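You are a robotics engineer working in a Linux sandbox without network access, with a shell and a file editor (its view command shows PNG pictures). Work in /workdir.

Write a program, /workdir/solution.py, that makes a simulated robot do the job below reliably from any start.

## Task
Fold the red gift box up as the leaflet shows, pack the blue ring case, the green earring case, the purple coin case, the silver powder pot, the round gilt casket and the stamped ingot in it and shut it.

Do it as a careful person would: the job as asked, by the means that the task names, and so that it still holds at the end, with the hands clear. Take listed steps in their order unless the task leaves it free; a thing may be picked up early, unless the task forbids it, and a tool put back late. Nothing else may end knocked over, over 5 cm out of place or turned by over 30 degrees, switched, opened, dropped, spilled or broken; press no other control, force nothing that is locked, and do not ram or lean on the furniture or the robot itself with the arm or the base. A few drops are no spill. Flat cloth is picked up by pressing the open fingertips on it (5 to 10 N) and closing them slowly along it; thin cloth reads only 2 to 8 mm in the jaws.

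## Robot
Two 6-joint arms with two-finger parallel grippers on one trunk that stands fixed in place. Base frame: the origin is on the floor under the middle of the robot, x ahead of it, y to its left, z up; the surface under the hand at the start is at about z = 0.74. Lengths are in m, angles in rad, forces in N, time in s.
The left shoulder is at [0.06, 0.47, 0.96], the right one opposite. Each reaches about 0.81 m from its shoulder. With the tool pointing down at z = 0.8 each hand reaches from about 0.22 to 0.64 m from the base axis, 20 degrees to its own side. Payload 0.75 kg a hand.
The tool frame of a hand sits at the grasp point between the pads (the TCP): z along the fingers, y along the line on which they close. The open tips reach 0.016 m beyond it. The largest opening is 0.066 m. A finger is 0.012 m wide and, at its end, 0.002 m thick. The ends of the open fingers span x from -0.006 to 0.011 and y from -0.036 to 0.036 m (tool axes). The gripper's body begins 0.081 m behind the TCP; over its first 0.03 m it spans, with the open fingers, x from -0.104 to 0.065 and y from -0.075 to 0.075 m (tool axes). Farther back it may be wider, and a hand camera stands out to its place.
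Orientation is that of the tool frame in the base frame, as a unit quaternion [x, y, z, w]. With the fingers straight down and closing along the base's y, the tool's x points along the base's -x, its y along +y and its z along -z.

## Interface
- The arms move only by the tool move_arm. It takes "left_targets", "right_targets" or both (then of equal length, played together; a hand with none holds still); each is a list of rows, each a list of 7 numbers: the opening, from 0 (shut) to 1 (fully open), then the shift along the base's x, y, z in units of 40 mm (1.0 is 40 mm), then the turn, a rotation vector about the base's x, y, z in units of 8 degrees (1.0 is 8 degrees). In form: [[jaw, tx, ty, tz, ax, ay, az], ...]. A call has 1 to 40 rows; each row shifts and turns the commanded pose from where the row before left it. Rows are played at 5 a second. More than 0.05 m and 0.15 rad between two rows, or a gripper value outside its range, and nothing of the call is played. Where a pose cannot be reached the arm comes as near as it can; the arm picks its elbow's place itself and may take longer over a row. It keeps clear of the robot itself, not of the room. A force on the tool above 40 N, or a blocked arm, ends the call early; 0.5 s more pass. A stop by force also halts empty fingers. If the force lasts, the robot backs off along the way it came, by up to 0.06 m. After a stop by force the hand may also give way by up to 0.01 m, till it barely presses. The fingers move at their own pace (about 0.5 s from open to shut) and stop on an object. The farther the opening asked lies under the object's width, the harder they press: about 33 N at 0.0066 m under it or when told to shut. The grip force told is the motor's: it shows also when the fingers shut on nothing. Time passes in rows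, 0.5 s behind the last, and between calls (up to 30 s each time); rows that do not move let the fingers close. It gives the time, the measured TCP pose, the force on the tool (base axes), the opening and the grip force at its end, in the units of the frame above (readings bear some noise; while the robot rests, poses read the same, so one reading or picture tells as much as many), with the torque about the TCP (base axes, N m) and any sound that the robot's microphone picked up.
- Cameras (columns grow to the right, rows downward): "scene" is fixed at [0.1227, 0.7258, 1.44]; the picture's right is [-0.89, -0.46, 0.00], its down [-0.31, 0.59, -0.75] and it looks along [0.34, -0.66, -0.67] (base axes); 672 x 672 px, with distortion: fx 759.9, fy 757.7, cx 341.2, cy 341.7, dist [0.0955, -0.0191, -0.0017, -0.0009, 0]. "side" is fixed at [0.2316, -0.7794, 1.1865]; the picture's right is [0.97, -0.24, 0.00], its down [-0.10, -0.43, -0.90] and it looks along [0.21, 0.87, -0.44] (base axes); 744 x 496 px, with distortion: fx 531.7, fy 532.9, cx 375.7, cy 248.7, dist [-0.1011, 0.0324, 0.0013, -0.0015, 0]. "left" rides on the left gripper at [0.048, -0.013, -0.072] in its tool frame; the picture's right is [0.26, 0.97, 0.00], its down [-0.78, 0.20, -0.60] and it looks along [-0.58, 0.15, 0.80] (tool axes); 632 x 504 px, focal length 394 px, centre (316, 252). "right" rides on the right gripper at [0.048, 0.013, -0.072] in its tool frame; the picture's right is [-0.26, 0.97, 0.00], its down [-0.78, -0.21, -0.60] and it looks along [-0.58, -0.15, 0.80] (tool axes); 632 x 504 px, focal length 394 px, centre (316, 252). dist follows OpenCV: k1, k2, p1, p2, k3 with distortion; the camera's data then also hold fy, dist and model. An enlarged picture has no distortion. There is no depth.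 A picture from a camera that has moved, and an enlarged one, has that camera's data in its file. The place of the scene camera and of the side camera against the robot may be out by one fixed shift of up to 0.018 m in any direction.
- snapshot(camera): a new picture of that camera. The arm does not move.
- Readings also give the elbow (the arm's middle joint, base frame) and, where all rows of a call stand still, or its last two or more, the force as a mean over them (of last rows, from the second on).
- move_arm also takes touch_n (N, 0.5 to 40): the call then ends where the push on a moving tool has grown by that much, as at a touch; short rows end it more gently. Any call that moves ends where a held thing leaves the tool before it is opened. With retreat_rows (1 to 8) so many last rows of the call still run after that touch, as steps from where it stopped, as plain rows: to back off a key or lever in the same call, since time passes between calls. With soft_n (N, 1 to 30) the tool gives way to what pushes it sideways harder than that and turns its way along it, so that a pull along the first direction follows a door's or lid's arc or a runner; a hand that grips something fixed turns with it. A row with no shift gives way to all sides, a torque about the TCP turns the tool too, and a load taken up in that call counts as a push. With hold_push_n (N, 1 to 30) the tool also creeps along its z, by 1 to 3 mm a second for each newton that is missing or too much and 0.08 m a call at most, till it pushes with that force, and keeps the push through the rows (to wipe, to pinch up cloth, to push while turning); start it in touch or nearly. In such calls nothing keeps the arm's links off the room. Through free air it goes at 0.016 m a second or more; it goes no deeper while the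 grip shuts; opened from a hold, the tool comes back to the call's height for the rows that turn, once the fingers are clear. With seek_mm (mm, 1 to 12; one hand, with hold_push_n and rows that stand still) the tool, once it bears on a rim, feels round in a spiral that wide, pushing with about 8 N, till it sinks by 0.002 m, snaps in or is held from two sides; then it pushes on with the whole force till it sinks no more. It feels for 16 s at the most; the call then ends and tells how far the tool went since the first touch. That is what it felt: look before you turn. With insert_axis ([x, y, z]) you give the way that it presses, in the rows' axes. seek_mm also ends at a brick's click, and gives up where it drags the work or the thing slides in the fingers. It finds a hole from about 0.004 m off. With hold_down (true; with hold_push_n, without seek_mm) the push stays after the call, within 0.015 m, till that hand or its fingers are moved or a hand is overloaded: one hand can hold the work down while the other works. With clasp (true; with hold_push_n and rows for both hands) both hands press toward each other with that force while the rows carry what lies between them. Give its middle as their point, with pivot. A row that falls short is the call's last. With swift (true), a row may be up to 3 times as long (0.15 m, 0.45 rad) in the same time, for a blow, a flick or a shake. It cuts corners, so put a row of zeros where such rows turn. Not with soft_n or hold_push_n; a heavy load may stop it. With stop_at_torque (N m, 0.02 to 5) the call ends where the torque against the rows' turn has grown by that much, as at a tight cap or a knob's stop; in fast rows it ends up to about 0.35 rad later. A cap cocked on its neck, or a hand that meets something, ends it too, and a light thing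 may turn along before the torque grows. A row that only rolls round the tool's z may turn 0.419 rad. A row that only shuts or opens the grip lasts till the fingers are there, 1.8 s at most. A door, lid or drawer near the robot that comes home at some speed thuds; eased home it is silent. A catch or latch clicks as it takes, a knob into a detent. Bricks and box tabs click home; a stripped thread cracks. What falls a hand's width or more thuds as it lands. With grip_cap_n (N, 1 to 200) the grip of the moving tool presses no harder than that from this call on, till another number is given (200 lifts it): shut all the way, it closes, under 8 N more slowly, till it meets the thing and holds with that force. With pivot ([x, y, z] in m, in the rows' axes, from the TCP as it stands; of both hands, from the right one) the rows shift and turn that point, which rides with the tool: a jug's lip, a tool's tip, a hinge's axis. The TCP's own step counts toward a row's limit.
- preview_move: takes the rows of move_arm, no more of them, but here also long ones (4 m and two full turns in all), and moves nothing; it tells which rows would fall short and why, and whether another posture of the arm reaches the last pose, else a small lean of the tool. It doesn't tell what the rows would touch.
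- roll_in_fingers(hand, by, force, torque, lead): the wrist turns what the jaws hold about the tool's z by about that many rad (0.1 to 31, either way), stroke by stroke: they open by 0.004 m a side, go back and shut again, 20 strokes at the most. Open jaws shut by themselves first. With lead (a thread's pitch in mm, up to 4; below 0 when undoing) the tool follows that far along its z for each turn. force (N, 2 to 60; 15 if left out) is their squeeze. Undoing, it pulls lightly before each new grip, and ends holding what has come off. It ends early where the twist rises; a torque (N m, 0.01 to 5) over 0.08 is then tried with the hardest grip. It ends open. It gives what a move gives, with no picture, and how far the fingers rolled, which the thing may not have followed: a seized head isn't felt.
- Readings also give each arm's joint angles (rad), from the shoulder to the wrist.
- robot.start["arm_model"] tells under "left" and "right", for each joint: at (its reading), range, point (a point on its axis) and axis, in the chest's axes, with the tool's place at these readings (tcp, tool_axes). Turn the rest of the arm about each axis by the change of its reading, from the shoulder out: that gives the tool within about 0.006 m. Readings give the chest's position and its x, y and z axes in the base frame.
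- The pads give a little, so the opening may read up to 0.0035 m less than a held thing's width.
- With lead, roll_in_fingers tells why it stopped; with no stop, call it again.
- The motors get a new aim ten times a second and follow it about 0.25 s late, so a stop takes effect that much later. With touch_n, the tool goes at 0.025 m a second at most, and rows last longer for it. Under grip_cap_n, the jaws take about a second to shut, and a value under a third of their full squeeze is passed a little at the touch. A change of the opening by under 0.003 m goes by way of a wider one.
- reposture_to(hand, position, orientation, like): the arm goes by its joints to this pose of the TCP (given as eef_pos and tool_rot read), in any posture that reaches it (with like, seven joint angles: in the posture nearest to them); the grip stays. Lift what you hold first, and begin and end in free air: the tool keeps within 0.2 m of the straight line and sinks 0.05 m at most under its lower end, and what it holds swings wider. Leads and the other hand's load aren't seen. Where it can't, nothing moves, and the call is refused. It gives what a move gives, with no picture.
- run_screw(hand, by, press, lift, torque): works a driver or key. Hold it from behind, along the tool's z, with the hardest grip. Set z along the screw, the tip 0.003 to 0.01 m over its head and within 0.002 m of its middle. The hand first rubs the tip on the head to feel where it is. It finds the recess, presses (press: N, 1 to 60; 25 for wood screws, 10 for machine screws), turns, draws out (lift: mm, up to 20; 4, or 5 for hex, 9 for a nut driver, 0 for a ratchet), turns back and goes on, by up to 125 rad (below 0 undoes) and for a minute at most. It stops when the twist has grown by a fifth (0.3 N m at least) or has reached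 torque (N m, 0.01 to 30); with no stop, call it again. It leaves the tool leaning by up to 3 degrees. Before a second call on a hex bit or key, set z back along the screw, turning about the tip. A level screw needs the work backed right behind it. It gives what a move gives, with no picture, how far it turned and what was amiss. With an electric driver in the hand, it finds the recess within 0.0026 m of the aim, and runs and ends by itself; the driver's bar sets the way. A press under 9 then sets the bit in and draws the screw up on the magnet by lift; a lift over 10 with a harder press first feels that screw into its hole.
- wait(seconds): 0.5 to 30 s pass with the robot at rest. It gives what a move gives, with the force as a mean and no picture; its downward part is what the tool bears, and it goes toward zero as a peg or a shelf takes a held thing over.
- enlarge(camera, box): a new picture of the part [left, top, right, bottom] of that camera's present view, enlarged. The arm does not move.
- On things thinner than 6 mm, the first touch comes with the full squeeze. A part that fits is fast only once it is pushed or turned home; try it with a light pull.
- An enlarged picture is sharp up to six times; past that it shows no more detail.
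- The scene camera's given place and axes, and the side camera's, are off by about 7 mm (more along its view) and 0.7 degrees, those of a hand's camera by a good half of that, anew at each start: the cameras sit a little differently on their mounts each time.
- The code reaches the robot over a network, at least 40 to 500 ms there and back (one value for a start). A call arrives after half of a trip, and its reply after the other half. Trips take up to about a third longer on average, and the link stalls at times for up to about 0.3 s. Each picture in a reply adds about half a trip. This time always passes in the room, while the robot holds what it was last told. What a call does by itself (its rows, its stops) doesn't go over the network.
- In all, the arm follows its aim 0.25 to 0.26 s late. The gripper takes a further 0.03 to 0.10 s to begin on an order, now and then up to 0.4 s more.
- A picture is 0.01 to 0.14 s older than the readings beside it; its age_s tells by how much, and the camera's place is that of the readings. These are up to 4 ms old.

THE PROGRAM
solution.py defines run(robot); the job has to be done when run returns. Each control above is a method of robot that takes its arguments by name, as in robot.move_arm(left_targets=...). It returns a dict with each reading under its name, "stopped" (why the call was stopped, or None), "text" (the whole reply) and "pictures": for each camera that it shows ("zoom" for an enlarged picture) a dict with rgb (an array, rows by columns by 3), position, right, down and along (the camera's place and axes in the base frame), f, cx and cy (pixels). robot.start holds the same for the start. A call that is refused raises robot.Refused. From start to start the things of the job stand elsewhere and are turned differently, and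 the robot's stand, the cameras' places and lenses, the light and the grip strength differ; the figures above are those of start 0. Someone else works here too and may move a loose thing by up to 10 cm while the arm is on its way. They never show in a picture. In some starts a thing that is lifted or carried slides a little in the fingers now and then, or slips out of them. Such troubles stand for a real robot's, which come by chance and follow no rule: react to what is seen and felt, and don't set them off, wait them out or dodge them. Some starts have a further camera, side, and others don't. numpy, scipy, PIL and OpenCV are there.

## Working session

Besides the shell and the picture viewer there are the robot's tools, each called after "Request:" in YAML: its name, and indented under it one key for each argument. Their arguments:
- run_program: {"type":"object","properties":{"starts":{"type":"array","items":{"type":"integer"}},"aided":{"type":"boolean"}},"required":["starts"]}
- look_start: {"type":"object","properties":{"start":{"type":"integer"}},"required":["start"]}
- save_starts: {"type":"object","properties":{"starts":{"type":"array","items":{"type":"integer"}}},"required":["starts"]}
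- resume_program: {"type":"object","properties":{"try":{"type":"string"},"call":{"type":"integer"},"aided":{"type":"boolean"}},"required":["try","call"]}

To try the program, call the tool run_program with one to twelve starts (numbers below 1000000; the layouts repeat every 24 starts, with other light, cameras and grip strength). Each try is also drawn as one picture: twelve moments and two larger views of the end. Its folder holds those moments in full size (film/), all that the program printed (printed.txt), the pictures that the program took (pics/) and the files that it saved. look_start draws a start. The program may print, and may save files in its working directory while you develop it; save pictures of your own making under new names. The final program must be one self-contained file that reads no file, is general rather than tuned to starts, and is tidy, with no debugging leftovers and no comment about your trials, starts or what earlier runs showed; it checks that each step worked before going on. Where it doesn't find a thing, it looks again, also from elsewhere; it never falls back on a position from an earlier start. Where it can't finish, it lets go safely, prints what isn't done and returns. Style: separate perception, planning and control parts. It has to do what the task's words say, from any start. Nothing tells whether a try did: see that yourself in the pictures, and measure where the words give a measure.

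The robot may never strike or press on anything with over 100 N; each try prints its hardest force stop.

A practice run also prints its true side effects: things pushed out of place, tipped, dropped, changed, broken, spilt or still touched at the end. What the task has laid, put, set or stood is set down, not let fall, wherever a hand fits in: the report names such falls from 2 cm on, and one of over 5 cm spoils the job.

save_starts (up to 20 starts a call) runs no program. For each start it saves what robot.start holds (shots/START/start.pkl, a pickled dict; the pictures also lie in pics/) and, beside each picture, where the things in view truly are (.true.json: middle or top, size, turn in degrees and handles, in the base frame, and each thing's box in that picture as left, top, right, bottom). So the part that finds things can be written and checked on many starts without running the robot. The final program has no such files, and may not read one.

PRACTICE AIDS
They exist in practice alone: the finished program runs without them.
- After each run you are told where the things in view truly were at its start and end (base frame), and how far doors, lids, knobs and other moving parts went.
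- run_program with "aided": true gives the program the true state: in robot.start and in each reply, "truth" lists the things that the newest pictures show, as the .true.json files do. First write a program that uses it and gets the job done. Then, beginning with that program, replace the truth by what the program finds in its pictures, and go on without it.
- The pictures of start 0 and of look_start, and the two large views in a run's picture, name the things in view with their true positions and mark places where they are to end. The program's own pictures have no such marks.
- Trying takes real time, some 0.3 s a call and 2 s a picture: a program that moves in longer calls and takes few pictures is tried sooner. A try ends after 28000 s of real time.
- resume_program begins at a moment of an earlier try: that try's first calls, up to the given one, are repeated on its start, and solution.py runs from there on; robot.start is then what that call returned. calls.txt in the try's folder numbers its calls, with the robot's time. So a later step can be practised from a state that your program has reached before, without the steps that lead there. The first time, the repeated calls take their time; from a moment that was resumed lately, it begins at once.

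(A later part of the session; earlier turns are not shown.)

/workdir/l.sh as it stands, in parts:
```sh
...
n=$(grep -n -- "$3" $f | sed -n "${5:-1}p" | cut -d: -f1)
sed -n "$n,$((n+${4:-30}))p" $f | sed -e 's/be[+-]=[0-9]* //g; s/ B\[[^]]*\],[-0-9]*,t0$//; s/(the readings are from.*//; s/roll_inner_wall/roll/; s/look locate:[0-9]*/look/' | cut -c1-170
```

View /workdir/tmp/m.png

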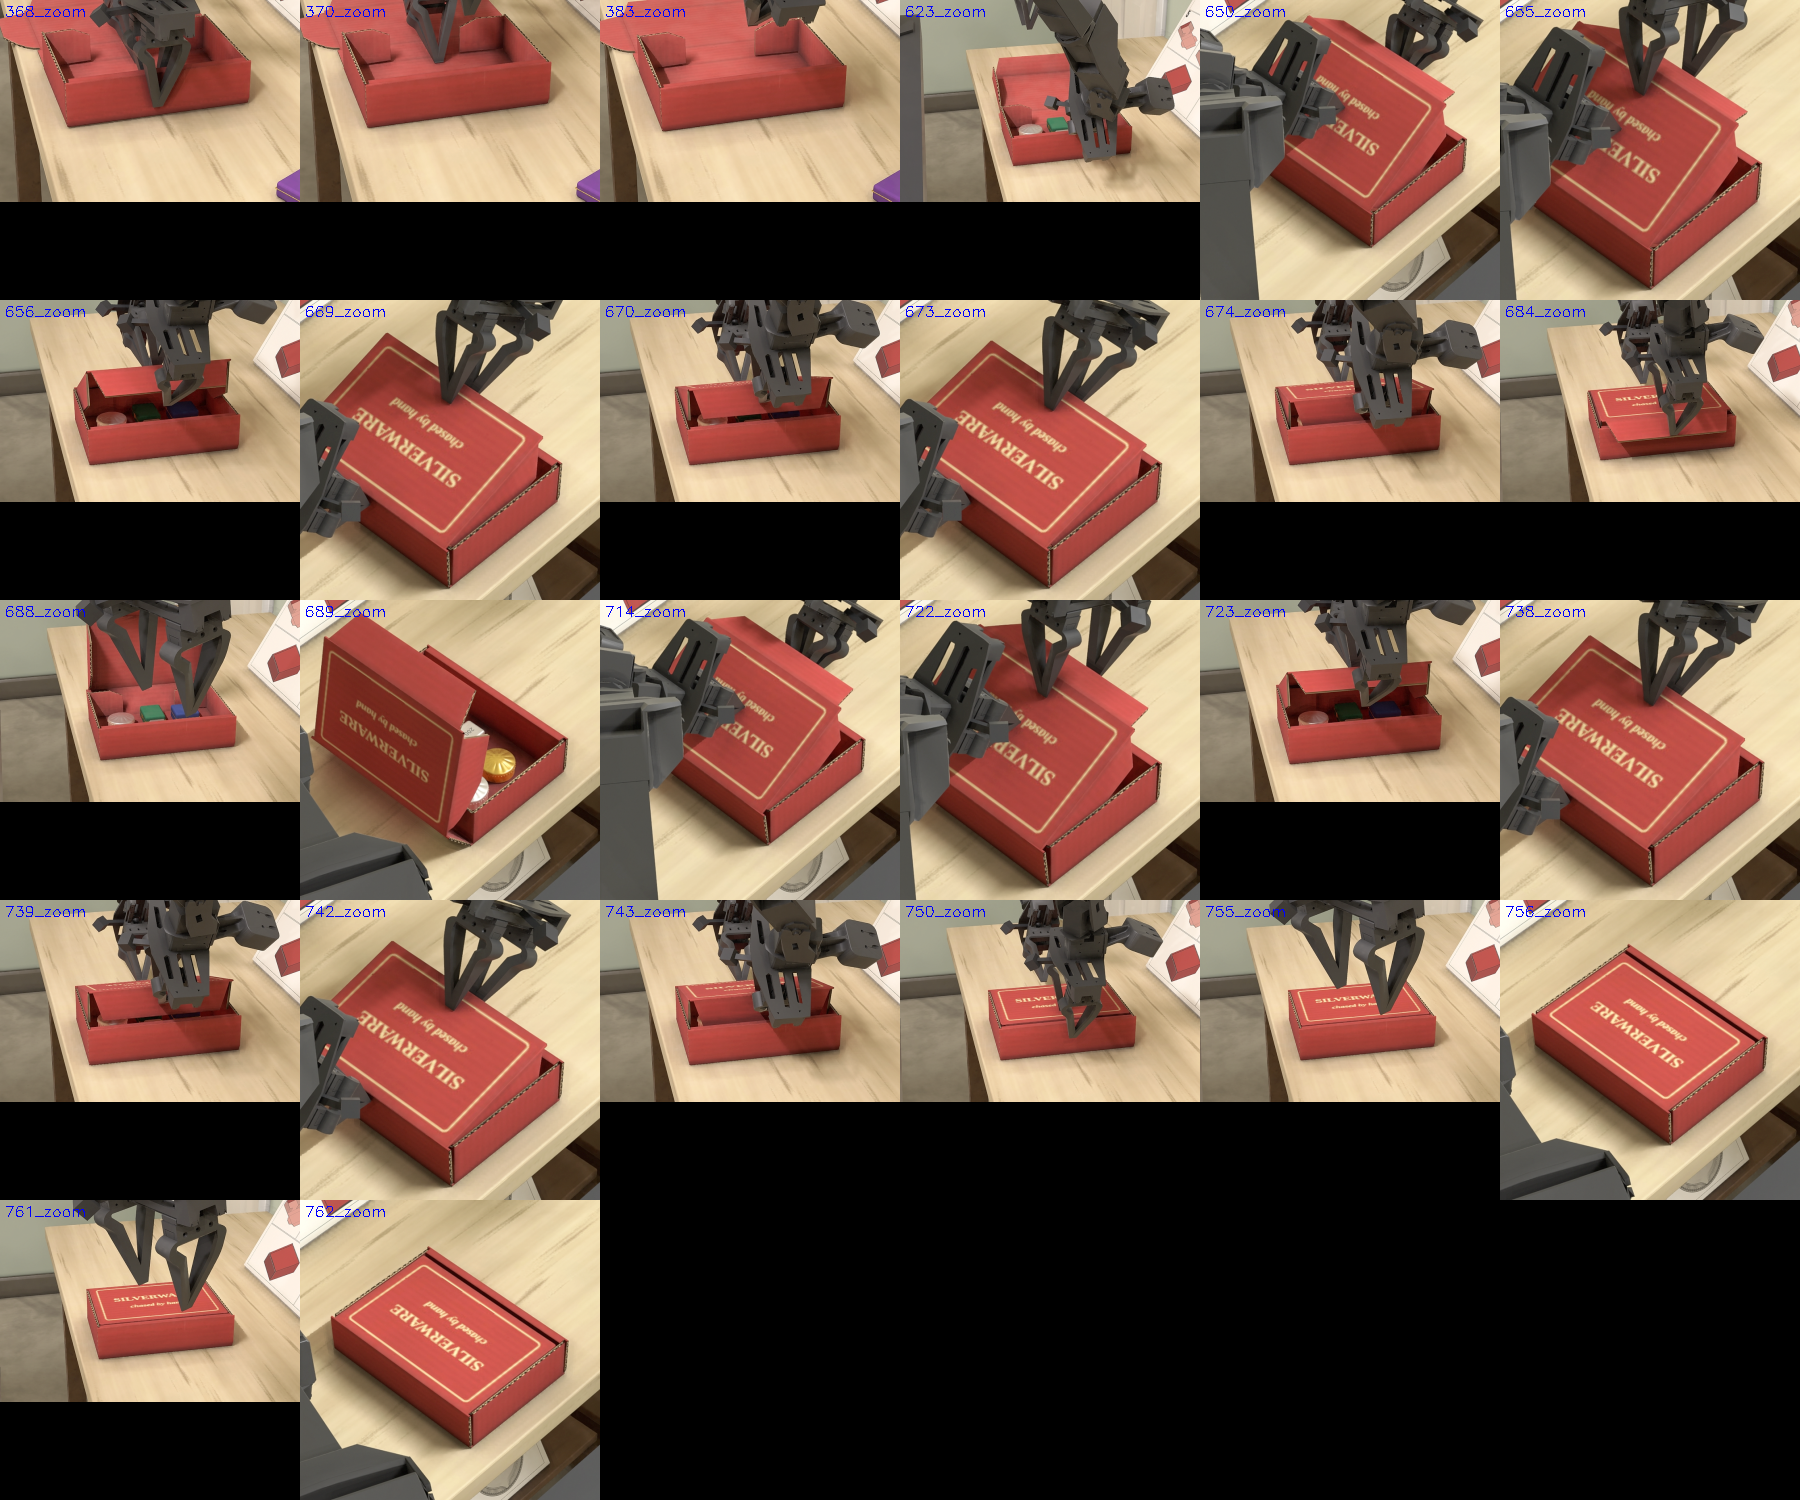

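```bash
cd /workdir && F='s/s[+-]=[0-9]* //g; s/fe[+-]=[0-9]* //g; s/be[+-]=[0-9]* //g; s/front=[0-9]* //g; s/inner=[0-9]* //g; s/top=[0-9]* //g; s/ 0.741\]/]/; s/tuck_flap:/T/'; sed -n 300,306p fin/3_planning.py; for s in 0 8 11 15 16 20; do echo "-- $s"; grep -E "tuck_flap:200[48] r" runs/026_start$s/log.txt | sed -e "$F" | cut -c1-130 | awk '/T2008/{print prev; print} {prev=$0}'; grep -B1 "   ok True" runs/026_start$s/log.txt | grep T2009 | tail -1;  grep "tuck_flap:2009" runs/026_start$s/log.txt | tail -1 | sed -e "$F"; grep "== end" runs/026_start$s/log.txt | sed -e "$F"; done; echo; awk '/^== tuck_flap/{n++} n==1' runs/026_start2/log.txt | grep -v " l at" | sed -e "$F" | cut -c1-140 | head -32
```

```text
          under_lid(88, 14, 98), under_lid(90, 27, 85), under_lid(90, 40, 72)]
LID_OVER = [LID_UP[-1], under_lid(90, 48, 70, 36), under_lid(90, 58, 70, 0)]
BACKSTOP = [(24, 97, 0, -52), (92, 72, 0, -50), (88, 40, 0, -48), (71.8, 40, 0, -48)]
HANDOVER = [(-116, 95, 0, -48), (-44, 146, 64, -25), on_lid(54, 64, -25), on_lid(60.5, 64, -25)]
TUCK = [round_corner(66, 85), round_corner(71, 107), round_corner(76.5, 107)]
HOME = [TUCK[-1], on_lid(76.5, 46, -22), on_lid(77.5, 62, -14), on_lid(90.5, 62, -12)]

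-- 0
#677 T2004 r at[-1 -45 64] e[-0.6 0.1 -0.7] F[-1 -2 4] o29.0 | back=90 lid=76 flap=109 B[0.405 0.001],0,t0
#680 T2008 r at[-1 -62 67] e[-0.9 2.1 1.6] F[-7 -6 3] o62.5 | back=90 lid=75 flap=66 B[0.405 -0.001],0,t0
#742 T2004 r at[-0 -44 64] e[-0.0 0.9 -0.7] F[-0 -3 4] o29.3 | back=86 lid=80 flap=109 B[0.409 -0.003],-1,t0
#745 T2008 r at[1 -64 67] e[1.4 0.0 1.5] F[-8 -7 2] o62.1 | back=86 lid=81 flap=92 B[0.409 -0.006],-2,t0
#753 T2009 r at[-1 -69 42] e[0.0 -0.6 0.3] F[4 5 -4] o61.8 | back=88 lid=95 flap=85 B[0.409 -0.006],-2,t0
== end t=1643 clicks 1 | back=88 flap=85 B[0.409 -0.006],-2,t0
-- 8
#623 T2004 r at[-0 -45 65] e[-0.2 -0.1 -0.0] F[1 -2 5] o29.4 | back=89 lid=78 flap=107 B[0.404 -0.019 0.742],-1,t0
#626 T2008 r at[-0 -61 68] e[-0.4 2.9 2.2] F[-7 -7 2] o62.2 | back=90 lid=75 flap=60 B[0.405 -0.020],-1,t0
#691 T2004 r at[-1 -45 64] e[-0.7 -0.1 -1.4] F[2 -3 4] o30.5 | back=86 lid=82 flap=105 B[0.410 -0.022],-3,t0
#694 T2008 r at[-1 -64 64] e[-0.7 0.1 -1.0] F[-7 -7 1] o62.5 | back=86 lid=82 flap=92 B[0.410 -0.023],-3,t0
#699 T2009 r at[-1 -68 42] e[-0.6 -0.4 -0.8] F[0 0 4] o62.4 | back=87 lid=94 flap=86 B[0.410 -0.023],-3,t0
== end t=1468 clicks 1 | flap=86 B[0.410 -0.023],-3,t0
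-- 11
#629 T2004 r at[0 -44 65] e[0.3 0.5 0.1] F[1 -3 4] o29.8 | back=90 lid=76 flap=110 B[0.397 -0.003],0,t0
#632 T2008 r at[-1 -62 68] e[-0.7 2.2 2.6] F[-7 -7 2] o62.3 | back=90 lid=75 flap=66 B[0.397 -0.004],-1,t0
#694 T2004 r at[1 -45 66] e[0.9 -0.7 0.6] F[2 -2 5] o29.8 | back=86 lid=80 flap=105 B[0.399 -0.008],-1,t0
#697 T2008 r at[-1 -61 68] e[-0.7 3.4 2.2] F[-7 -7 3] o62.1 | back=86 lid=80 flap=92 B[0.399 -0.008],-1,t0
#705 T2009 r at[-1 -68 41] e[0.1 -0.4 0.3] F[7 8 -5] o61.9 | back=88 lid=94 flap=85 B[0.399 -0.008],-1,t0
== end t=1451 clicks 1 | back=88 flap=85 B[0.399 -0.008],-1,t0
-- 15
#649 T2004 r at[-0 -44 66] e[-0.3 0.2 0.6] F[3 -2 5] o29.5 | back=88 lid=78 flap=110 B[0.413 -0.005 0.742],-1,t1
#652 T2008 r at[-0 -57 71] e[-0.0 7.6 5.3] F[-7 -5 3] o62.4 | back=86 lid=77 flap=90 B[0.412 -0.006],-1,t0
#715 T2004 r at[-2 -44 65] e[-2.2 0.6 -0.3] F[2 -2 5] o29.1 | back=87 lid=80 flap=110 B[0.415 -0.007],-2,t0
#718 T2008 r at[1 -64 66] e[0.7 0.6 0.5] F[-8 -7 3] o62.0 | back=86 lid=81 flap=92 B[0.414 -0.008],-2,t0
#724 T2009 r at[-2 -68 41] e[-1.2 -0.9 -1.8] F[2 2 4] o62.2 | back=87 lid=94 flap=86 B[0.414 -0.008],-2,t0
== end t=1517 clicks 1 | back=88 flap=85 B[0.414 -0.008],-2,t0
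-- 16
#607 T2004 r at[-1 -43 65] e[-0.8 1.2 0.4] F[2 -2 5] o29.8 | back=90 lid=76 flap=108 B[0.417 0.002],0,t0
#610 T2008 r at[-2 -61 68] e[-1.6 3.2 2.4] F[-9 -8 2] o61.9 | back=90 lid=75 flap=64 B[0.416 0.000],0,t0
#675 T2004 r at[-1 -43 63] e[-1.0 1.3 -1.6] F[1 -3 5] o29.0 | back=86 lid=82 flap=110 B[0.418 -0.002],-1,t0
#678 T2008 r at[-1 -63 65] e[-1.0 1.2 0.0] F[-9 -9 1] o62.1 | back=86 lid=82 flap=92 B[0.418 -0.005],-1,t0
#685 T2009 r at[1 -67 43] e[1.0 0.7 1.4] F[0 1 -3] o62.1 | back=87 lid=94 flap=85 B[0.418 -0.005],-1,t0
== end t=1401 clicks 1 | back=87 flap=85 B[0.418 -0.005],-1,t0
-- 20
#582 T2004 r at[-2 -43 66] e[-1.9 1.9 0.9] F[2 -1 4] o26.9 | back=88 lid=78 flap=113 B[0.408 -0.017 0.742],0,t0
#585 T2008 r at[0 -63 67] e[0.3 1.2 1.2] F[-8 -8 2] o62.0 | back=90 lid=76 flap=63 B[0.408 -0.018],-1,t0
#646 T2004 r at[1 -44 65] e[0.5 0.6 -0.2] F[2 -1 4] o29.2 | back=86 lid=80 flap=105 B[0.410 -0.021],-1,t0
#649 T2008 r at[1 -64 66] e[0.6 0.2 0.5] F[-7 -7 3] o61.7 | back=86 lid=81 flap=92 B[0.410 -0.021],-1,t0
#654 T2009 r at[-0 -68 40] e[-0.6 -0.3 -1.7] F[2 1 3] o61.8 | back=87 lid=94 flap=85 B[0.410 -0.021],-1,t0
== end t=1518 clicks 1 | back=88 flap=85 B[0.410 -0.021],-1,t0

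== tuck_flap  t=1276
#624 T1994 r at[-1 -116 93] e[-0.5 -0.1 -1.6] F[9 5 -6] o0.2 | back=90 w-=91 lid=56 flap=67 w+=95 B[0.417 0.005],1,t0
#626 T1996 r at[0 -47 94] e[0.2 1.3 0.2] F[3 2 4] o63.7 | back=90 w-=91 lid=56 flap=67 w+=95 B[0.417 0.005],1,t0
#627 T1996 r at[-1 -52 87] e[-1.1 0.0 -1.8] F[4 4 4] o64.2 | back=90 lid=61 flap=67 w+=95 B[0.417 0.005],1,t0
#628 T1996 r at[-0 -51 90] e[-0.3 0.2 1.9] F[-10 -8 1] o63.6 | back=90 lid=59 flap=67 w+=95 B[0.417 0.005],1,t0
#629 T1996 r at[1 -50 89] e[0.6 1.2 0.7] F[2 1 5] o64.1 | back=90 lid=59 flap=67 w+=95 B[0.417 0.005],1,t0
#630 T1996 r at[0 -52 88] e[0.4 -0.6 -0.8] F[6 6 -1] o64.1 | back=90 lid=60 flap=67 w+=95 B[0.417 0.005],1,t0
#631 zoom | back=90 lid=60 flap=67 w+=95 B[0.417 0.005],1,t0
#632 zoom | back=90 lid=60 flap=67 w+=95 B[0.417 0.005],1,t0
#634 T2000 r at[-1 -53 105] e[-1.2 0.2 1.1] F[-10 -13 1] o64.1 | back=90 lid=59 flap=67 B[0.417 0.005],1,t0
#635 T2003 r at[-0 -49 98] e[-0.2 -1.8 -3.1] F[13 16 -2] o50.1 | back=90 lid=62 flap=67 B[0.417 0.005],1,t0
#636 T2003 r at[0 -43 98] e[0.0 -1.0 -2.0] F[13 13 -1] o38.2 | back=90 lid=61 flap=70 B[0.417 0.005],1,t0
#637 T2003 r at[-0 -42 94] e[-0.2 0.8 0.5] F[5 5 0] o40.3 | back=90 lid=62 flap=79 B[0.417 0.005],1,t0
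#638 T2003 r at[1 -45 87] e[0.7 -0.8 0.2] F[11 10 -2] o34.6 | back=90 lid=66 flap=83 B[0.417 0.005],1,t0
#639 T2003 r at[1 -44 82] e[0.9 -0.9 -0.4] F[11 9 -0] o33.1 | back=90 lid=68 flap=91 B[0.417 0.005],1,t0
#640 T2003 r at[1 -43 78] e[0.9 -0.6 0.2] F[9 7 -1] o31.3 | back=88 lid=72 flap=95 B[0.417 0.005],1,t0
#641 T2003 r at[1 -45 76] e[0.8 -2.1 -0.3] F[11 6 -4] o29.0 | back=90 lid=72 flap=100 B[0.417 0.005],1,t0
#642 T2003 r at[1 -43 77] e[1.3 -0.9 0.9] F[-7 -8 2] o28.8 | back=90 lid=71 flap=102 B[0.417 0.005],1,t0
#643 T2003 r at[1 -42 78] e[1.0 0.1 2.3] F[-7 -7 3] o28.9 | back=89 lid=70 flap=104 B[0.417 0.005],1,t0
#644 T2003 r at[1 -42 77] e[0.8 0.2 1.2] F[0 -3 4] o28.9 | back=89 lid=71 flap=105 B[0.417 0.005],1,t0
#645 zoom | back=89 lid=71 flap=105 B[0.417 0.005],1,t0
#646 zoom | back=89 lid=72 flap=104 B[0.417 0.005],1,t0
#647 T2004 r at[-0 -43 70] e[-0.2 0.4 -0.7] F[4 -1 4] o28.9 | back=90 lid=74 flap=106 B[0.417 0.005],1,t0
#648 T2004 r at[-0 -44 64] e[-0.2 1.1 -0.5] F[1 0 4] o28.8 | back=90 lid=77 flap=108 B[0.417 0.005],1,t0
#649 zoom | back=90 lid=77 flap=108 B[0.417 0.005],1,t0
#650 zoom | back=90 lid=77 flap=108 B[0.417 0.005],1,t0
#651 T2008 r at[0 -57 70] e[0.4 7.6 5.0] F[-8 -6 4] o63.2 | back=90 lid=73 flap=94 B[0.417 0.004],1,t0
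#652 T2009 r at[1 -55 70] e[0.7 10.2 11.1] F[-6 -4 9] o63.5 | back=87 lid=76 flap=91 B[0.417 0.004],1,t0
#653 T2009 r at[1 -54 69] e[1.2 11.7 16.8] F[-5 -3 22] o63.7 | back=86 lid=78 flap=89 B[0.417 0.004],1,t0
#654 T2009 r at[2 -54 69] e[1.5 12.7 23.2] F[-15 -11 30] o63.5 | back=86 lid=78 flap=89 B[0.417 0.003],1,t0
#655   TEXT stopped in row 1 (right hand): the force on the tool passed its limit at 44 N (the readings are from after the
#655 T2009 BLOCKED r at[2 -53 70] e[2.2 14.3 27.3] F[1 -0 2] o62.2 | back=86 lid=78 flap=89 B[0.417 0.004],1,t0
```

```bash
cd /workdir && F='s/s[+-]=[0-9]* //g; s/fe[+-]=[0-9]* //g; s/be[+-]=[0-9]* //g; s/front=[0-9]* //g; s/inner=[0-9]* //g; s/top=[0-9]* //g; s/ 0.741\]/]/; s/tuck_flap:/T/; s/push_lid_over:/P/'; awk '/^== shut_lid/{n++} n>=2' runs/026_start19/log.txt | grep -v "T2003\|T1996\|zoom" | sed -e "$F" | cut -c1-150 | head -60
```

```text
== shut_lid  t=1368
#646 look locate:1583 r ok 140/204 m19,1 0.6s B[0.4099 -0.0200 -1.9] back=72 lid=20 flap=62 w+=97 w-=92 | w-=93 flap=35 B[0.402 -0.016],-1,t0
#648 hold_down:1601 r at[2 -64 50] e[2.2 -0.5 -1.4] F[-4 -3 9] o0.1 | B[0.402 -0.016],-1,t0
#649 hold_down:1603 r at[2 -64 50] e[0.0 0.5 -0.3] F[-5 -3 15] o0.1 | B[0.402 -0.016],-1,t0
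== push_lid_over  t=1381
#651 P1984 l at[2 70 171] e[2.3 1.0 0.7] F[-7 6 1] o66.4 | lid=51 flap=35 w+=97 B[0.402 -0.016],-1,t0
#652 P1984 l at[2 49 168] e[2.2 0.9 4.7] F[-8 7 2] o66.4 | lid=53 flap=35 w+=97 B[0.402 -0.016],-1,t0
#653 P1984 l at[0 28 148] e[0.2 -0.3 -0.9] F[-8 7 2] o66.4 | lid=62 flap=35 w+=97 B[0.402 -0.016],-1,t0
#654 P1984 l at[7 15 145] e[7.3 5.4 9.3] F[-13 16 13] o65.7 | lid=62 flap=35 w+=96 B[0.407 -0.019],-3,t0
#655 P1984 l at[13 10 144] e[12.8 6.1 13.4] F[-12 20 19] o64.7 | lid=62 flap=35 w+=96 B[0.412 -0.023],-5,t0
#656 P1985 l at[14 9 139] e[13.5 3.9 15.4] F[3 5 21] o53.2 | lid=61 flap=35 w+=97 B[0.413 -0.026],-5,t0
#657 P1985 l at[13 10 135] e[13.3 4.6 17.8] F[-4 7 22] o42.9 | lid=61 flap=35 w+=97 B[0.413 -0.026],-5,t0
#658 P1985 l at[14 12 130] e[13.7 5.0 19.7] F[-5 11 26] o33.0 | lid=60 flap=35 w+=97 B[0.413 -0.026],-5,t0
#659 P1985 l at[15 13 126] e[14.6 4.9 22.1] F[-6 14 30] o22.9 | lid=60 flap=35 w+=97 B[0.413 -0.027],-6,t0
#660 P1985 l at[16 13 122] e[15.8 3.9 24.9] F[-8 15 31] o12.6 | lid=59 flap=35 w+=97 B[0.415 -0.028],-6,t0
#661 P1985 l at[16 13 117] e[16.2 2.6 27.2] F[-12 14 30] o2.9 | lid=59 flap=35 w+=96 B[0.415 -0.029],-7,t0
#662 P1985 l at[17 11 115] e[16.7 1.0 27.6] F[1 4 27] o0.2 | lid=58 flap=35 w+=99 B[0.415 -0.029],-7,t0
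#663 P1985 l at[17 13 111] e[16.6 2.3 24.3] F[-2 6 28] o0.2 | lid=58 flap=35 w+=99 B[0.415 -0.029],-7,t0
#664 P1985 l at[16 16 107] e[15.5 5.1 19.8] F[-2 7 24] o0.2 | lid=58 flap=35 w+=100 B[0.415 -0.029],-7,t0
#665 P1985 l at[15 16 105] e[15.4 5.2 18.6] F[1 6 25] o0.2 | lid=58 flap=35 w+=100 B[0.415 -0.029],-7,t0
   ok False
#667 shut_lid:2024 l at[16 105 165] e[0.4 -0.5 -0.9] F[10 -5 -5] o0.2 | lid=53 flap=35 B[0.415 -0.029],-7,t0
#668 shut_lid:2025 r at[9 -121 150] e[-0.2 -0.9 0.5] F[7 5 -5] o0.1 | w-=93 lid=53 flap=35 w+=97 B[0.415 -0.029],-7,t0
== lid_is_shut  t=1411
#673 look locate:1583 r FAIL 178/326 m17,13 60/145 1.7s B[0.4099 -0.0200 -1.9] back=52 lid=54 flap=62 w+=97 w-=92 | w-=93 flap=35 B[0.415 -0.029],-7,t
#673 look locate:1583 r FAIL 136/196 m29,24 42/77 1.8s B[0.4099 -0.0200 -1.9] back=86 lid=95 flap=64 w+=97 w-=92 | w-=93 flap=35 B[0.415 -0.029],-7,t0
#673 look locate:1587 r FAIL 3/107 m3,48 3/57 1.4s B[0.5019 0.1080 -43.9] back=23 lid=11 flap=64 w+=97 w-=92 | w-=93 flap=35 B[0.415 -0.029],-7,t0
#675 look locate:1583 r FAIL 187/267 m18,10 20/70 2.2s B[0.4099 -0.0200 -1.9] back=52 lid=53 flap=62 w+=97 w-=92 | w-=93 flap=35 B[0.415 -0.029],-7,t0
#675 look locate:1583 r FAIL 200/268 m18,11 29/70 2.1s B[0.4099 -0.0200 -1.9] back=51 lid=55 flap=62 w+=97 w-=92 | w-=93 flap=35 B[0.415 -0.029],-7,t0
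#675 look locate:1587 r FAIL 24/95 m5,29 23/54 1.7s B[0.5299 0.0800 -43.9] back=51 lid=33 flap=63 w+=97 w-=92 | w-=93 flap=35 B[0.415 -0.029],-7,t0
#677 look locate:1583 r ok 230/304 m12,3 90/123 2.1s B[0.4227 -0.0327 -7.6] back=53 lid=52 flap=62 w+=97 w-=93 | w-=93 flap=35 B[0.415 -0.029],-7,t0
   shut False
== shut_lid  t=1442
#680 look locate:1583 r ok 188/220 m17,3 0.8s B[0.4228 -0.0329 -7.6] back=52 lid=52 flap=62 w+=97 w-=93 | w-=93 flap=35 B[0.415 -0.029],-7,t0
#682 hold_down:1601 r at[1 -67 49] e[1.2 -2.6 -2.1] F[-7 -8 11] o0.0 | B[0.415 -0.029],-7,t0
#683 hold_down:1603 r at[1 -67 49] e[0.1 0.1 -0.1] F[-2 -2 19] o0.0 | B[0.415 -0.029],-7,t0
== push_lid_over  t=1454
#685 P1984 l at[1 62 161] e[0.9 -0.4 1.0] F[-10 5 2] o65.8 | lid=53 flap=35 w+=97 B[0.415 -0.029],-7,t0
#686 P1984 l at[2 39 157] e[2.3 -0.6 1.4] F[-11 7 1] o65.9 | lid=56 flap=36 w+=97 B[0.415 -0.029],-7,t0
#687 P1984 l at[1 19 152] e[1.2 0.9 0.4] F[-10 8 2] o65.9 | lid=60 flap=36 w+=97 B[0.415 -0.029],-7,t0
#688 P1984 l at[4 11 148] e[4.0 5.1 11.4] F[-15 17 12] o65.3 | lid=61 flap=36 w+=97 B[0.417 -0.030],-7,t0
#689 P1984 l at[11 7 148] e[10.9 3.7 17.6] F[-18 21 21] o64.3 | lid=61 flap=36 w+=97 B[0.423 -0.034],-9,t0
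#690 P1985 l at[13 8 144] e[13.0 3.6 19.9] F[-1 9 28] o52.8 | lid=60 flap=36 w+=98 B[0.425 -0.035],-10,t0
#691 P1985 l at[12 8 138] e[11.7 1.7 20.4] F[1 5 27] o41.8 | lid=60 flap=36 w+=97 B[0.425 -0.035],-10,t0
#692 P1985 l at[12 9 133] e[12.0 1.9 21.9] F[4 1 27] o31.7 | lid=59 flap=36 w+=97 B[0.425 -0.035],-10,t0
#693 P1985 l at[12 11 124] e[11.9 2.6 20.3] F[1 3 26] o21.6 | lid=59 flap=36 w+=97 B[0.425 -0.035],-10,t0
#694 P1985 l at[10 11 112] e[10.4 1.7 15.1] F[1 3 24] o11.5 | lid=60 flap=36 w+=96 B[0.425 -0.035],-10,t0
#695 P1985 l at[-4 14 74] e[-3.7 3.9 -16.1] F[5 -2 9] o4.0 | back=85 lid=73 flap=36 B[0.425 -0.035],-10,t0
#696 P1985 l at[-3 14 76] e[-3.2 3.1 -11.0] F[5 -3 -6] o0.0 | back=84 lid=71 flap=37 B[0.425 -0.035],-10,t0
#697 P1985 l at[1 9 89] e[1.5 -1.6 2.3] F[-0 1 -6] o0.0 | back=83 lid=65 flap=37 B[0.425 -0.035],-10,t0
#698 P1985 l at[1 10 90] e[1.3 -0.3 2.8] F[13 -8 -5] o0.0 | back=82 lid=64 flap=37 B[0.425 -0.035],-10,t0
#699 P1985 l at[0 10 90] e[0.4 -0.6 3.2] F[1 -0 3] o0.0 | back=82 lid=64 flap=37 B[0.425 -0.035],-10,t0
   ok True
== tuck_flap  t=1476
#701 T1994 r at[1 -115 92] e[0.9 0.8 -3.3] F[6 5 -5] o0.0 | back=82 w-=91 lid=64 flap=37 w+=96 B[0.425 -0.035],-10,t0
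#703 T1996 r at[-1 -50 89] e[-1.2 -1.3 -4.4] F[4 4 1] o64.0 | back=83 w-=91 lid=66 flap=37 B[0.425 -0.035],-10,t0
#704 T1996 r at[-1 -50 88] e[-0.7 1.1 -0.3] F[-1 -0 2] o64.0 | back=83 w-=91 lid=67 flap=37 B[0.425 -0.035],-10,t0
#705 T1996 r at[-0 -51 87] e[-0.1 0.1 -1.5] F[6 8 -2] o64.0 | back=83 w-=91 lid=67 flap=37 B[0.425 -0.035],-10,t0
#706 T1996 r at[-1 -54 87] e[-0.8 -2.1 -2.0] F[9 9 -4] o64.0 | back=84 w-=91 lid=68 flap=37 B[0.425 -0.035],-10,t0
#707 T1996 r at[2 -52 90] e[2.1 -0.4 1.4] F[0 1 -6] o63.9 | back=83 w-=91 lid=67 flap=37 B[0.425 -0.035],-10,t0
```

```bash
cd /workdir && F='s/|.*//'; awk '/^== pack stamped/{p=1} p' runs/026_start17/log.txt | sed -e "$F" | cut -c1-170 | head -40; echo; awk '/^== pack stamped/{p=1} p' runs/026_start21/log.txt | sed -e "$F" | cut -c1-170 | head -32; grep "item stamped" runs/026_start21/log.txt
```

```text
== pack stamped ingot t=1214
== shift_thing stamped ingot right [0.475 -0.413 0.740] c96 l0 g66.0 -> [0.412 -0.032 0.743] c180 true[0.481 -0.408 0.748] yaw6.0 t=1219
#573 shift_thing:2081 r at[64 -401 5] e[0.7 0.2 -0.8] F[-2 -1 2] o23.7 
#574 shift_thing:2083 r at[65 -401 64] e[1.3 0.3 -2.1] F[0 -0 -8] o23.7 
#575   TEXT stopped in row 10 (right hand): the held thing left the tool; the commanded pose is now the measured one
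#576 shift_thing:2084 r at[1 -11 87] e[1.0 8.7 18.4] F[-12 -14 0] o0.0 
#577 shift_thing:2093 r at[3 -12 148] e[3.1 2.1 0.3] F[1 2 -5] o32.1 
   arrived False [0.473 -0.328 0.752]
== find_again ('stamped ingot', array([ 0.473, -0.413])) t=1232
#579 find_again:2168 r at[-3 -483 131] e[2.6 -0.2 8.9] F[-6 1 0] o66.2 
== search 1 t=1243
#583 search:2157 r at[-106 -288 231] e[5.9 0.2 1.3] F[1 1 -4] o66.2 
#604 search:2157 r at[-64 -463 231] e[-2.9 5.3 1.3] F[3 0 -2] o66.2 
   item blue ring case [0.463 0.015] 90 q1.00 err[3 -5] yaw-89
   item green earring case [0.413 0.021] 90 q1.00 err[-3 -6] yaw-89
   item purple coin case [0.463 -0.035] 270 q1.00 err[-1 -6] yaw-91
   item silver powder pot [0.363 0.015] 90 q1.00 err[3 -5] yaw-118
   item round gilt casket [0.363 -0.034] 270 q1.00 err[-2 -3] yaw98
== withdraw  t=1297
#612 withdraw:2275 l at[-90 373 263] e[-0.3 -0.5 -0.3] F[1 0 -5] o65.4 
#614 withdraw:2275 r at[-91 -353 259] e[-0.2 -0.7 0.1] F[1 0 -5] o66.2 
TROUBLE the stamped ingot is not to be found
#617 look locate:1583 l ok 184/207 m12,1 0.6s B[0.4104 -0.0120 -0.0] front=94 top=87 inner=92 flap=57 s+=89 fe+=88 be+=87 w+=96 s-=88 fe-=87 be-=88 w-=94 
== pack stamped ingot t=1310
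== find_again ('stamped ingot', array([ 0.4104, -0.012 ])) t=1310
== search 1 t=1319
   item blue ring case [0.463 0.015] 90 q1.00 err[3 -5] yaw-89
   item green earring case [0.413 0.021] 90 q1.00 err[-3 -6] yaw-89
   item purple coin case [0.463 -0.035] 270 q1.00 err[-1 -6] yaw-91
   item silver powder pot [0.363 0.015] 90 q1.00 err[3 -5] yaw-118
   item round gilt casket [0.363 -0.034] 270 q1.00 err[-2 -3] yaw98
== withdraw  t=1370
#651 withdraw:2275 l at[-89 374 262] e[-0.1 -0.8 0.0] F[2 1 -5] o65.4 
#653 withdraw:2275 r at[-88 -351 261] e[0.7 -0.1 0.0] F[1 -1 -5] o66.2 
TROUBLE the stamped ingot is not to be found
Stopped: the stamped ingot is not to be found. Not done: pack the stamped ingot; shut the lid
#656 zoom 
#657 zoom 
== end t=1397 clicks 1 

== pack stamped ingot t=1177
== find_again ('stamped ingot', array([ 0.721, -0.223])) t=1182
== find_again ('stamped ingot', array([ 0.724, -0.221])) t=1190
== find_again ('stamped ingot', array([ 0.724, -0.221])) t=1199
== find_again ('stamped ingot', array([ 0.724, -0.221])) t=1206
== find_again ('stamped ingot', array([ 0.724, -0.221])) t=1215
== withdraw  t=1223
#553 withdraw:2275 l at[-84 378 262] e[-0.4 1.0 -2.2] F[1 1 -6] o66.1 
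#555 withdraw:2275 r at[293 -243 83] e[-1.1 -3.9 -7.2] F[13 3 -7] o65.8 
TROUBLE the stamped ingot cannot be got hold of
#558 look locate:1583 l ok 187/200 m13,1 0.8s B[0.4026 -0.0107 0.1] front=93 top=87 inner=92 flap=54 s+=89 fe+=87 be+=87 w+=95 s-=88 fe-=87 be-=87 w-=87 
== pack stamped ingot t=1240
== find_again ('stamped ingot', array([ 0.4026, -0.0107])) t=1240
== search 1 t=1250
   item blue ring case [0.461 0.014] 90 q1.00 err[11 -2] yaw-90
   item green earring case [0.411 0.021] 90 q1.00 err[-1 -1] yaw94
   item purple coin case [0.461 -0.035] 270 q1.00 err[7 -1] yaw89
   item silver powder pot [0.361 0.014] 90 q1.00 err[10 1] yaw-28
   item round gilt casket [0.353 -0.034] 270 q1.00 err[3 2] yaw163
   item stamped ingot [0.724 -0.222] 48 q0.84 err[2 1] yaw47
== find_again ('stamped ingot', array([ 0.724, -0.222])) t=1263
#570 find_again:2168 r at[207 -327 116] e[-0.4 -1.2 -6.0] F[-0 -0 -5] o65.8 
#572 approach:2064 r at[322 -211 67] e[1.0 1.2 8.9] F[-11 -2 4] o65.8 
== find_again ('stamped ingot', array([ 0.724, -0.222])) t=1271
== find_again ('stamped ingot', array([ 0.724, -0.222])) t=1279
#580 approach:2064 r at[324 -210 66] e[2.4 1.3 7.7] F[-0 -0 4] o65.8 
== find_again ('stamped ingot', array([ 0.725, -0.221])) t=1287
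== find_again ('stamped ingot', array([ 0.723, -0.222])) t=1294
== withdraw  t=1302
#590 withdraw:2275 l at[-81 375 266] e[0.1 -0.8 1.8] F[-1 0 -6] o66.1 
#592 withdraw:2275 r at[294 -240 89] e[-2.4 -0.9 -8.0] F[17 3 -6] o65.8 
TROUBLE the stamped ingot cannot be got hold of
   item stamped ingot [0.722 -0.220] 48 q0.83 err[0 3] yaw47
   item stamped ingot [0.721 -0.223] 48 q0.84 err[-1 0] yaw47
   item stamped ingot [0.724 -0.222] 48 q0.84 err[2 1] yaw47
```

```bash
cd /workdir && grep -l "held thing left" runs/0*/log.txt | while read f; do grep -A1 "held thing left" $f | grep -i "shift_thing\|pick\|carry_item\|pack" | sed "s|^|$f |" | cut -c1-140; done; ls runs/026_start21/pics | grep png | tail -32 | tr '\n' ' '; ls runs/026_start17/pics | grep png | tail -45 | tr '\n' ' '; cat mz.py; grep -n "^ITEMS" -A12 fin/1_models.py
```

```text
runs/025_start6/log.txt #672 shift_thing:2003 r at[-33 -411 69] e[5.2 -0.2 4.8] F[1 -0 -7] o0.0 | front=89 fe-=90 w-=88 flap=90 w+=93 top=84
runs/026_start17/log.txt #576 shift_thing:2084 r at[1 -11 87] e[1.0 8.7 18.4] F[-12 -14 0] o0.0 | front=89 inner=97 fe-=90 s-=89 be+=86 fe+=
575_left.png 578_right.png 586_right.png 589_right.png 591_right.png 593_right.png 595_right.png 597_right.png 599_right.png 601_right.png 603_right.png 605_right.png 607_right.png 609_right.png 615_left.png 618_right.png 621_right.png 623_left.png 624_right.png 627_right.png 629_right.png 631_right.png 633_right.png 635_right.png 637_right.png 639_right.png 641_right.png 643_right.png 645_right.png 647_right.png 654_zoom.png 655_zoom.png 626_right.png 628_right.png 637_right.png 639_right.png 641_left.png 642_right.png 644_left.png 645_right.png 647_left.png 648_right.png 651_left.png 652_right.png 654_left.png 655_right.png 657_left.png 658_right.png 660_left.png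 661_right.png 663_left.png 664_right.png 666_left.png 667_right.png 675_left.png 678_right.png 680_right.png 682_left.png 683_right.png 685_left.png 686_right.png 689_left.png 690_right.png 692_left.png 693_right.png 695_left.png 696_right.png 698_left.png 699_right.png 701_left.png 702_right.png 704_left.png 705_right.png 707_left.png 708_right.png 715_zoom.png 716_zoom.png import sys,glob,os,subprocess
from util import *
d=subprocess.check_output('/workdir/last.sh').decode().strip()
args=sys.argv[1:]
cols=3;size=440;g=0.8;kinds=['zoom'];sel=None
for a in args:
    k,v=a.split('=')
    if k=='d': d=glob.glob(f'/workdir/runs/{v}*')[0]
    if k=='c': cols=int(v)
    if k=='s': size=int(v)
    if k=='g': g=float(v)
    if k=='k': kinds=v.split(',')
    if k=='i': sel=eval(v)
fs=sorted(f for f in glob.glob(d+'/pics/*.png') if f.split('_')[-1][:-4] in kinds and not os.path.basename(f).startswith('000'))
if kinds==['film']: fs=sorted(glob.glob(d+'/film/*.png'))
print(len(fs),'pics')
if sel is not None: fs=[fs[i] for i in sel if i<len(fs)]
ims=[]
for f in fs:
    i=cv2.imread(f)[:,:,::-1]; k=size/max(i.shape[:2]); i=cv2.resize(i,None,fx=k,fy=k,interpolation=cv2.INTER_AREA)
    i=(255*(i/255.)**g).astype(np.uint8); cv2.putText(i,os.path.basename(f)[:-4],(4,16),0,0.5,(0,0,255),1); ims.append(i)
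save('/workdir/tmp/m.png',montage(ims,cols))
287:ITEMS = {
288-    'blue ring case': Kind(38, 38, 20, False, (-0.33, 0.85)),
289-    'green earring case': Kind(46, 32, 18, False, (-0.80, -0.10)),
290-    'purple coin case': Kind(40, 40, 16, False, (0.40, 1.00)),
291-    'silver powder pot': Kind(40, 40, 20, True, (-0.08, 0.15)),
292-    'round gilt casket': Kind(37, 37, 20, True, (0.11, -0.69)),
293-    'stamped ingot': Kind(50, 24, 16, False, (-0.08, 0.15)),
294-}
295-RIM = 0.0148  # the height of the rim of their tops
296-
297-
298-def footprint(kind, yaw, margin=0.0):
299-    """The corners (m) of a thing's outline about its middle, grown by a margin in mm."""
```

```bash
cd /workdir && awk '/^# ---- The (things|table)|^class Sighting|^Sighting/{p=1} p' fin/2_perception.py | head -230
```

```text
# ---- The table and the things on it

Sighting = namedtuple('Sighting', 'name at yaw quality')


class TableView:
    """A picture's colours as tints against the wood of the table."""

    def __init__(self, view, camera):
        self.view, self.camera = view, camera
        logs = np.log(cv2.GaussianBlur(view.rgb.astype(np.float32), (0, 0), 0.8) + 4)
        colour = np.dstack([logs[..., 0] - logs[..., 1], logs[..., 2] - logs[..., 1], logs[..., 1]])
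        self.glare = view.rgb[..., 0] >= 253
        woody = (np.abs(colour[..., 0] - 0.12) < 0.15) & (np.abs(colour[..., 1] + 0.33) < 0.2) & ~view.blind & ~self.glare
        ground = plane_grid(np.arange(0.3, 0.75, 0.004), np.arange(-0.5, 0.55, 0.004), TABLE)
        samples, seen = view.flat(np.dstack([colour, woody]), ground, camera)
        samples = samples[seen & (samples[..., 3] > 0.99)]
        colour = colour - (np.median(samples[:, :3], 0) if len(samples) > 50 else [0.12, -0.28, 5.15])
        self.tint, self.shade = colour[..., :2], colour[..., 2]
        self.wood = (np.linalg.norm(self.tint, axis=-1) < 0.085) & (self.shade > -0.6) | self.glare & (self.tint[..., 0] < 0.2)

    def likeness(self, kind):
        """For each pixel: 1 where it has the thing's colour, -1 where it has not, 0 where that cannot be told."""
        size = np.linalg.norm(kind.tint)
        along = self.tint @ kind.tint / size
        fits = np.abs(self.tint @ [-kind.tint[1], kind.tint[0]]) / size < 0.06 + 0.4 * along
        pale = size < 0.3
        if pale:
            fits &= (self.shade > -0.6) & (along < 0.5) & ~self.view.blind
        like = np.where(fits, np.clip(4 * along / size - 2, -1, 1), -1)
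        hidden = self.view.blind & (like < 0) & (self.shade < -0.8)
        like = np.where(hidden | self.glare & pale, 0, like)
        blobs = cv2.findContours((like > 0).astype(np.uint8), cv2.RETR_EXTERNAL, cv2.CHAIN_APPROX_SIMPLE)[0]
        solid = [blob[:, 0] for blob in blobs if cv2.contourArea(blob) > 100 + 0.55 * cv2.contourArea(cv2.convexHull(blob))]
        highlight = (filled(like.shape, solid) > 0) & (self.glare if pale else self.shade > -0.25)
        return np.where(highlight, 1, like).astype(np.float32)

    def fit(self, name, like, near, floor):
        """The best place of a thing within 2 cm of near, on a millimetre grid. Its top must show its colour; its sides may."""
        kind, reach, half = ITEMS[name], 20, 48
        steps = np.arange(-reach - half, reach + half + 1) / 1000
        middle = np.r_[near, floor + RIM]
        ground = self.wood | self.view.red | (np.linalg.norm(self.tint, axis=-1) < 0.15) & (like < 0) & (self.shade > -0.9)
        layers, seen = self.view.flat(np.dstack([like, ground]), plane_grid(near[0] + steps, near[1] + steps, middle[2]), self.camera)
        evidence, ground = layers[..., 0] * seen, layers[..., 1] * seen
        eye, fits = self.camera[1] - middle, []
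        for yaw in np.radians([0] if kind.round else np.arange(0, 90 if kind.length == kind.width else 180, 3)):
            lid = footprint(kind, yaw, -1.0)
            foot = eye[:2] + (lid - eye[:2]) * eye[2] / (eye[2] + 0.9 * RIM)
            top, whole = (filled((2 * half + 1,) * 2, [corners[:, ::-1] * 1000 + half]) for corners in (lid, np.vstack([lid, foot])))
            scores = cv2.matchTemplate(evidence, top, cv2.TM_CCORR) + cv2.matchTemplate(evidence.clip(0), whole - top, cv2.TM_CCORR)
            scores = cv2.GaussianBlur(scores, (0, 0), 0.8)
            fits.append((scores.max(), np.unravel_index(scores.argmax(), scores.shape), yaw, top, whole))
        _, (i, j), yaw, top, whole = max(fits, key=lambda f: f[0])
        evidence, ground = (layer[i:i + 2 * half + 1, j:j + 2 * half + 1] for layer in (evidence, ground))
        rim = cv2.dilate(whole, cv2.getStructuringElement(cv2.MORPH_ELLIPSE, (17, 17))) > whole
        quality = (np.sum(evidence * top) - evidence[rim].clip(0).sum()) / top.sum() - max(0, 0.6 - ground[rim].mean())
        return Sighting(name, near + (np.array([i, j]) - reach) / 1000, yaw, quality)

    def find(self, name, near=(0.545, 0.04), reach=(0.255, 0.62), floor=TABLE, least=0.7):
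        """The likeliest sighting of a thing within reach of near, or None."""
        kind = ITEMS[name]
        like = self.likeness(kind)
        xs, ys = (np.arange(middle - span, middle + span, 0.003) for middle, span in zip(near, reach))
        grid = plane_grid(xs, ys, floor + RIM)
        evidence = np.prod(self.view.flat(np.clip(like, 0, 1), grid, self.camera), axis=0).astype(np.float32)
        blobs = cv2.GaussianBlur(evidence, (0, 0), 3.5) - cv2.GaussianBlur(evidence, (0, 0), 11)
        steep = np.linalg.norm(grid[..., :2] - self.camera[1][:2], axis=-1) < 1.6 * (self.camera[1][2] - TABLE)
        peaks = np.argwhere((blobs == cv2.dilate(blobs, np.ones((13, 13)))) & (blobs > 0.25) & steep)
        twins = [other for other in ITEMS if ITEMS[other].tint == kind.tint]
        found = [max((self.fit(twin, like, grid[i, j, :2], floor) for twin in twins), key=lambda s: s.quality)
                 for i, j in sorted(peaks, key=lambda peak: -blobs[tuple(peak)])[:4]]
        return max((s for s in found if s.name == name and s.quality > least), key=lambda s: s.quality, default=None)

    def cover(self, name, at, floor):
        """The share of a thing's place that shows something other than red card."""
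        kind = ITEMS[name]
        offsets = np.linspace(-1, 1, 9) * kind.width / 3000
        grid = plane_grid(at[0] + offsets, at[1] + offsets, floor + kind.height / 1000)
        values, seen = self.view.flat(self.view.evidence(), grid, self.camera)
        return np.sum(seen & (values < 0)) / max(1, np.sum(seen & (values != 0)))

    def step_up(self, ground):
        """For a grid on the table's plane: how much it looks like an edge with wood beyond it, in +x."""
        colour, seen = self.view.flat(np.dstack([self.view.rgb, self.view.red]), ground, self.camera)
        logs, seen = np.log(colour[..., :3] + 8), seen & (colour[..., 3] < 0.1)
        near, far = logs[:-6], logs[6:]
        wood = (far[..., 0] - far[..., 2] > 0.12) & (far[..., 1] > np.log(75))
        return np.pad(np.clip((far - near) @ [2, 0.5, -1.5], 0, 0.6) * wood * seen[:-6] * seen[6:], ((3, 3), (0, 0)))


class Table:
    """What is known of the table: its near edge, where it is bare, and where the things to pack lie."""
    CELL = 0.005
    GRID = plane_grid(np.arange(0.2, 0.85, CELL), np.arange(-0.6, 0.65, CELL), TABLE)

    def __init__(self):
        self.items = {}
        self.votes = np.zeros(self.GRID.shape[:2])
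        self.strip = plane_grid(np.arange(0.235, 0.385, 0.001), np.arange(-0.46, 0.46, 0.004), TABLE)
        self.steps = np.zeros(len(self.strip))

    @property
    def edge(self):
        return self.strip[np.convolve(self.steps, np.ones(5), 'same').argmax(), 0, 0]

    def take(self, sight, names):
        """Takes in a picture, looking for these things."""
        self.steps += sight.step_up(self.strip).sum(1)
        wood = np.where(sight.view.blind | sight.glare, 0, np.where(sight.wood, 1, -0.5))
        self.votes += np.prod(sight.view.flat(wood, self.GRID, sight.camera), axis=0)
        for name in names:
            found = sight.find(name)
            if found is None:
                continue
            rivals = [s for s in self.items.values() if s.name == name or np.linalg.norm(s.at - found.at) < 0.025]
            if all(found.quality > s.quality for s in rivals):
                self.items = {s.name: s for s in self.items.values() if all(s is not rival for rival in rivals)}
                self.items[name] = found

    def cells(self, points):
        """The grid's (row, column) under these points."""
        cells = np.round((points[:, :2] - self.GRID[0, 0, :2]) / self.CELL).astype(int)
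        return tuple(np.clip(cells, 0, np.array(self.votes.shape) - 1).T)

    def room(self):
        """For each cell of the grid: how far the bare wood reaches round it."""
        bare = cv2.medianBlur((self.votes > 0).astype(np.uint8), 5) & (self.GRID[..., 0] > self.edge)
        return cv2.distanceTransform(bare, cv2.DIST_L2, 5) * self.CELL

    def clutter(self):
        """The cells at the back of the table where something wide stands, which may be tall."""
        return grown(~grown(self.room() > 0, 13), 15) & (self.GRID[..., 0] > 0.6)
```

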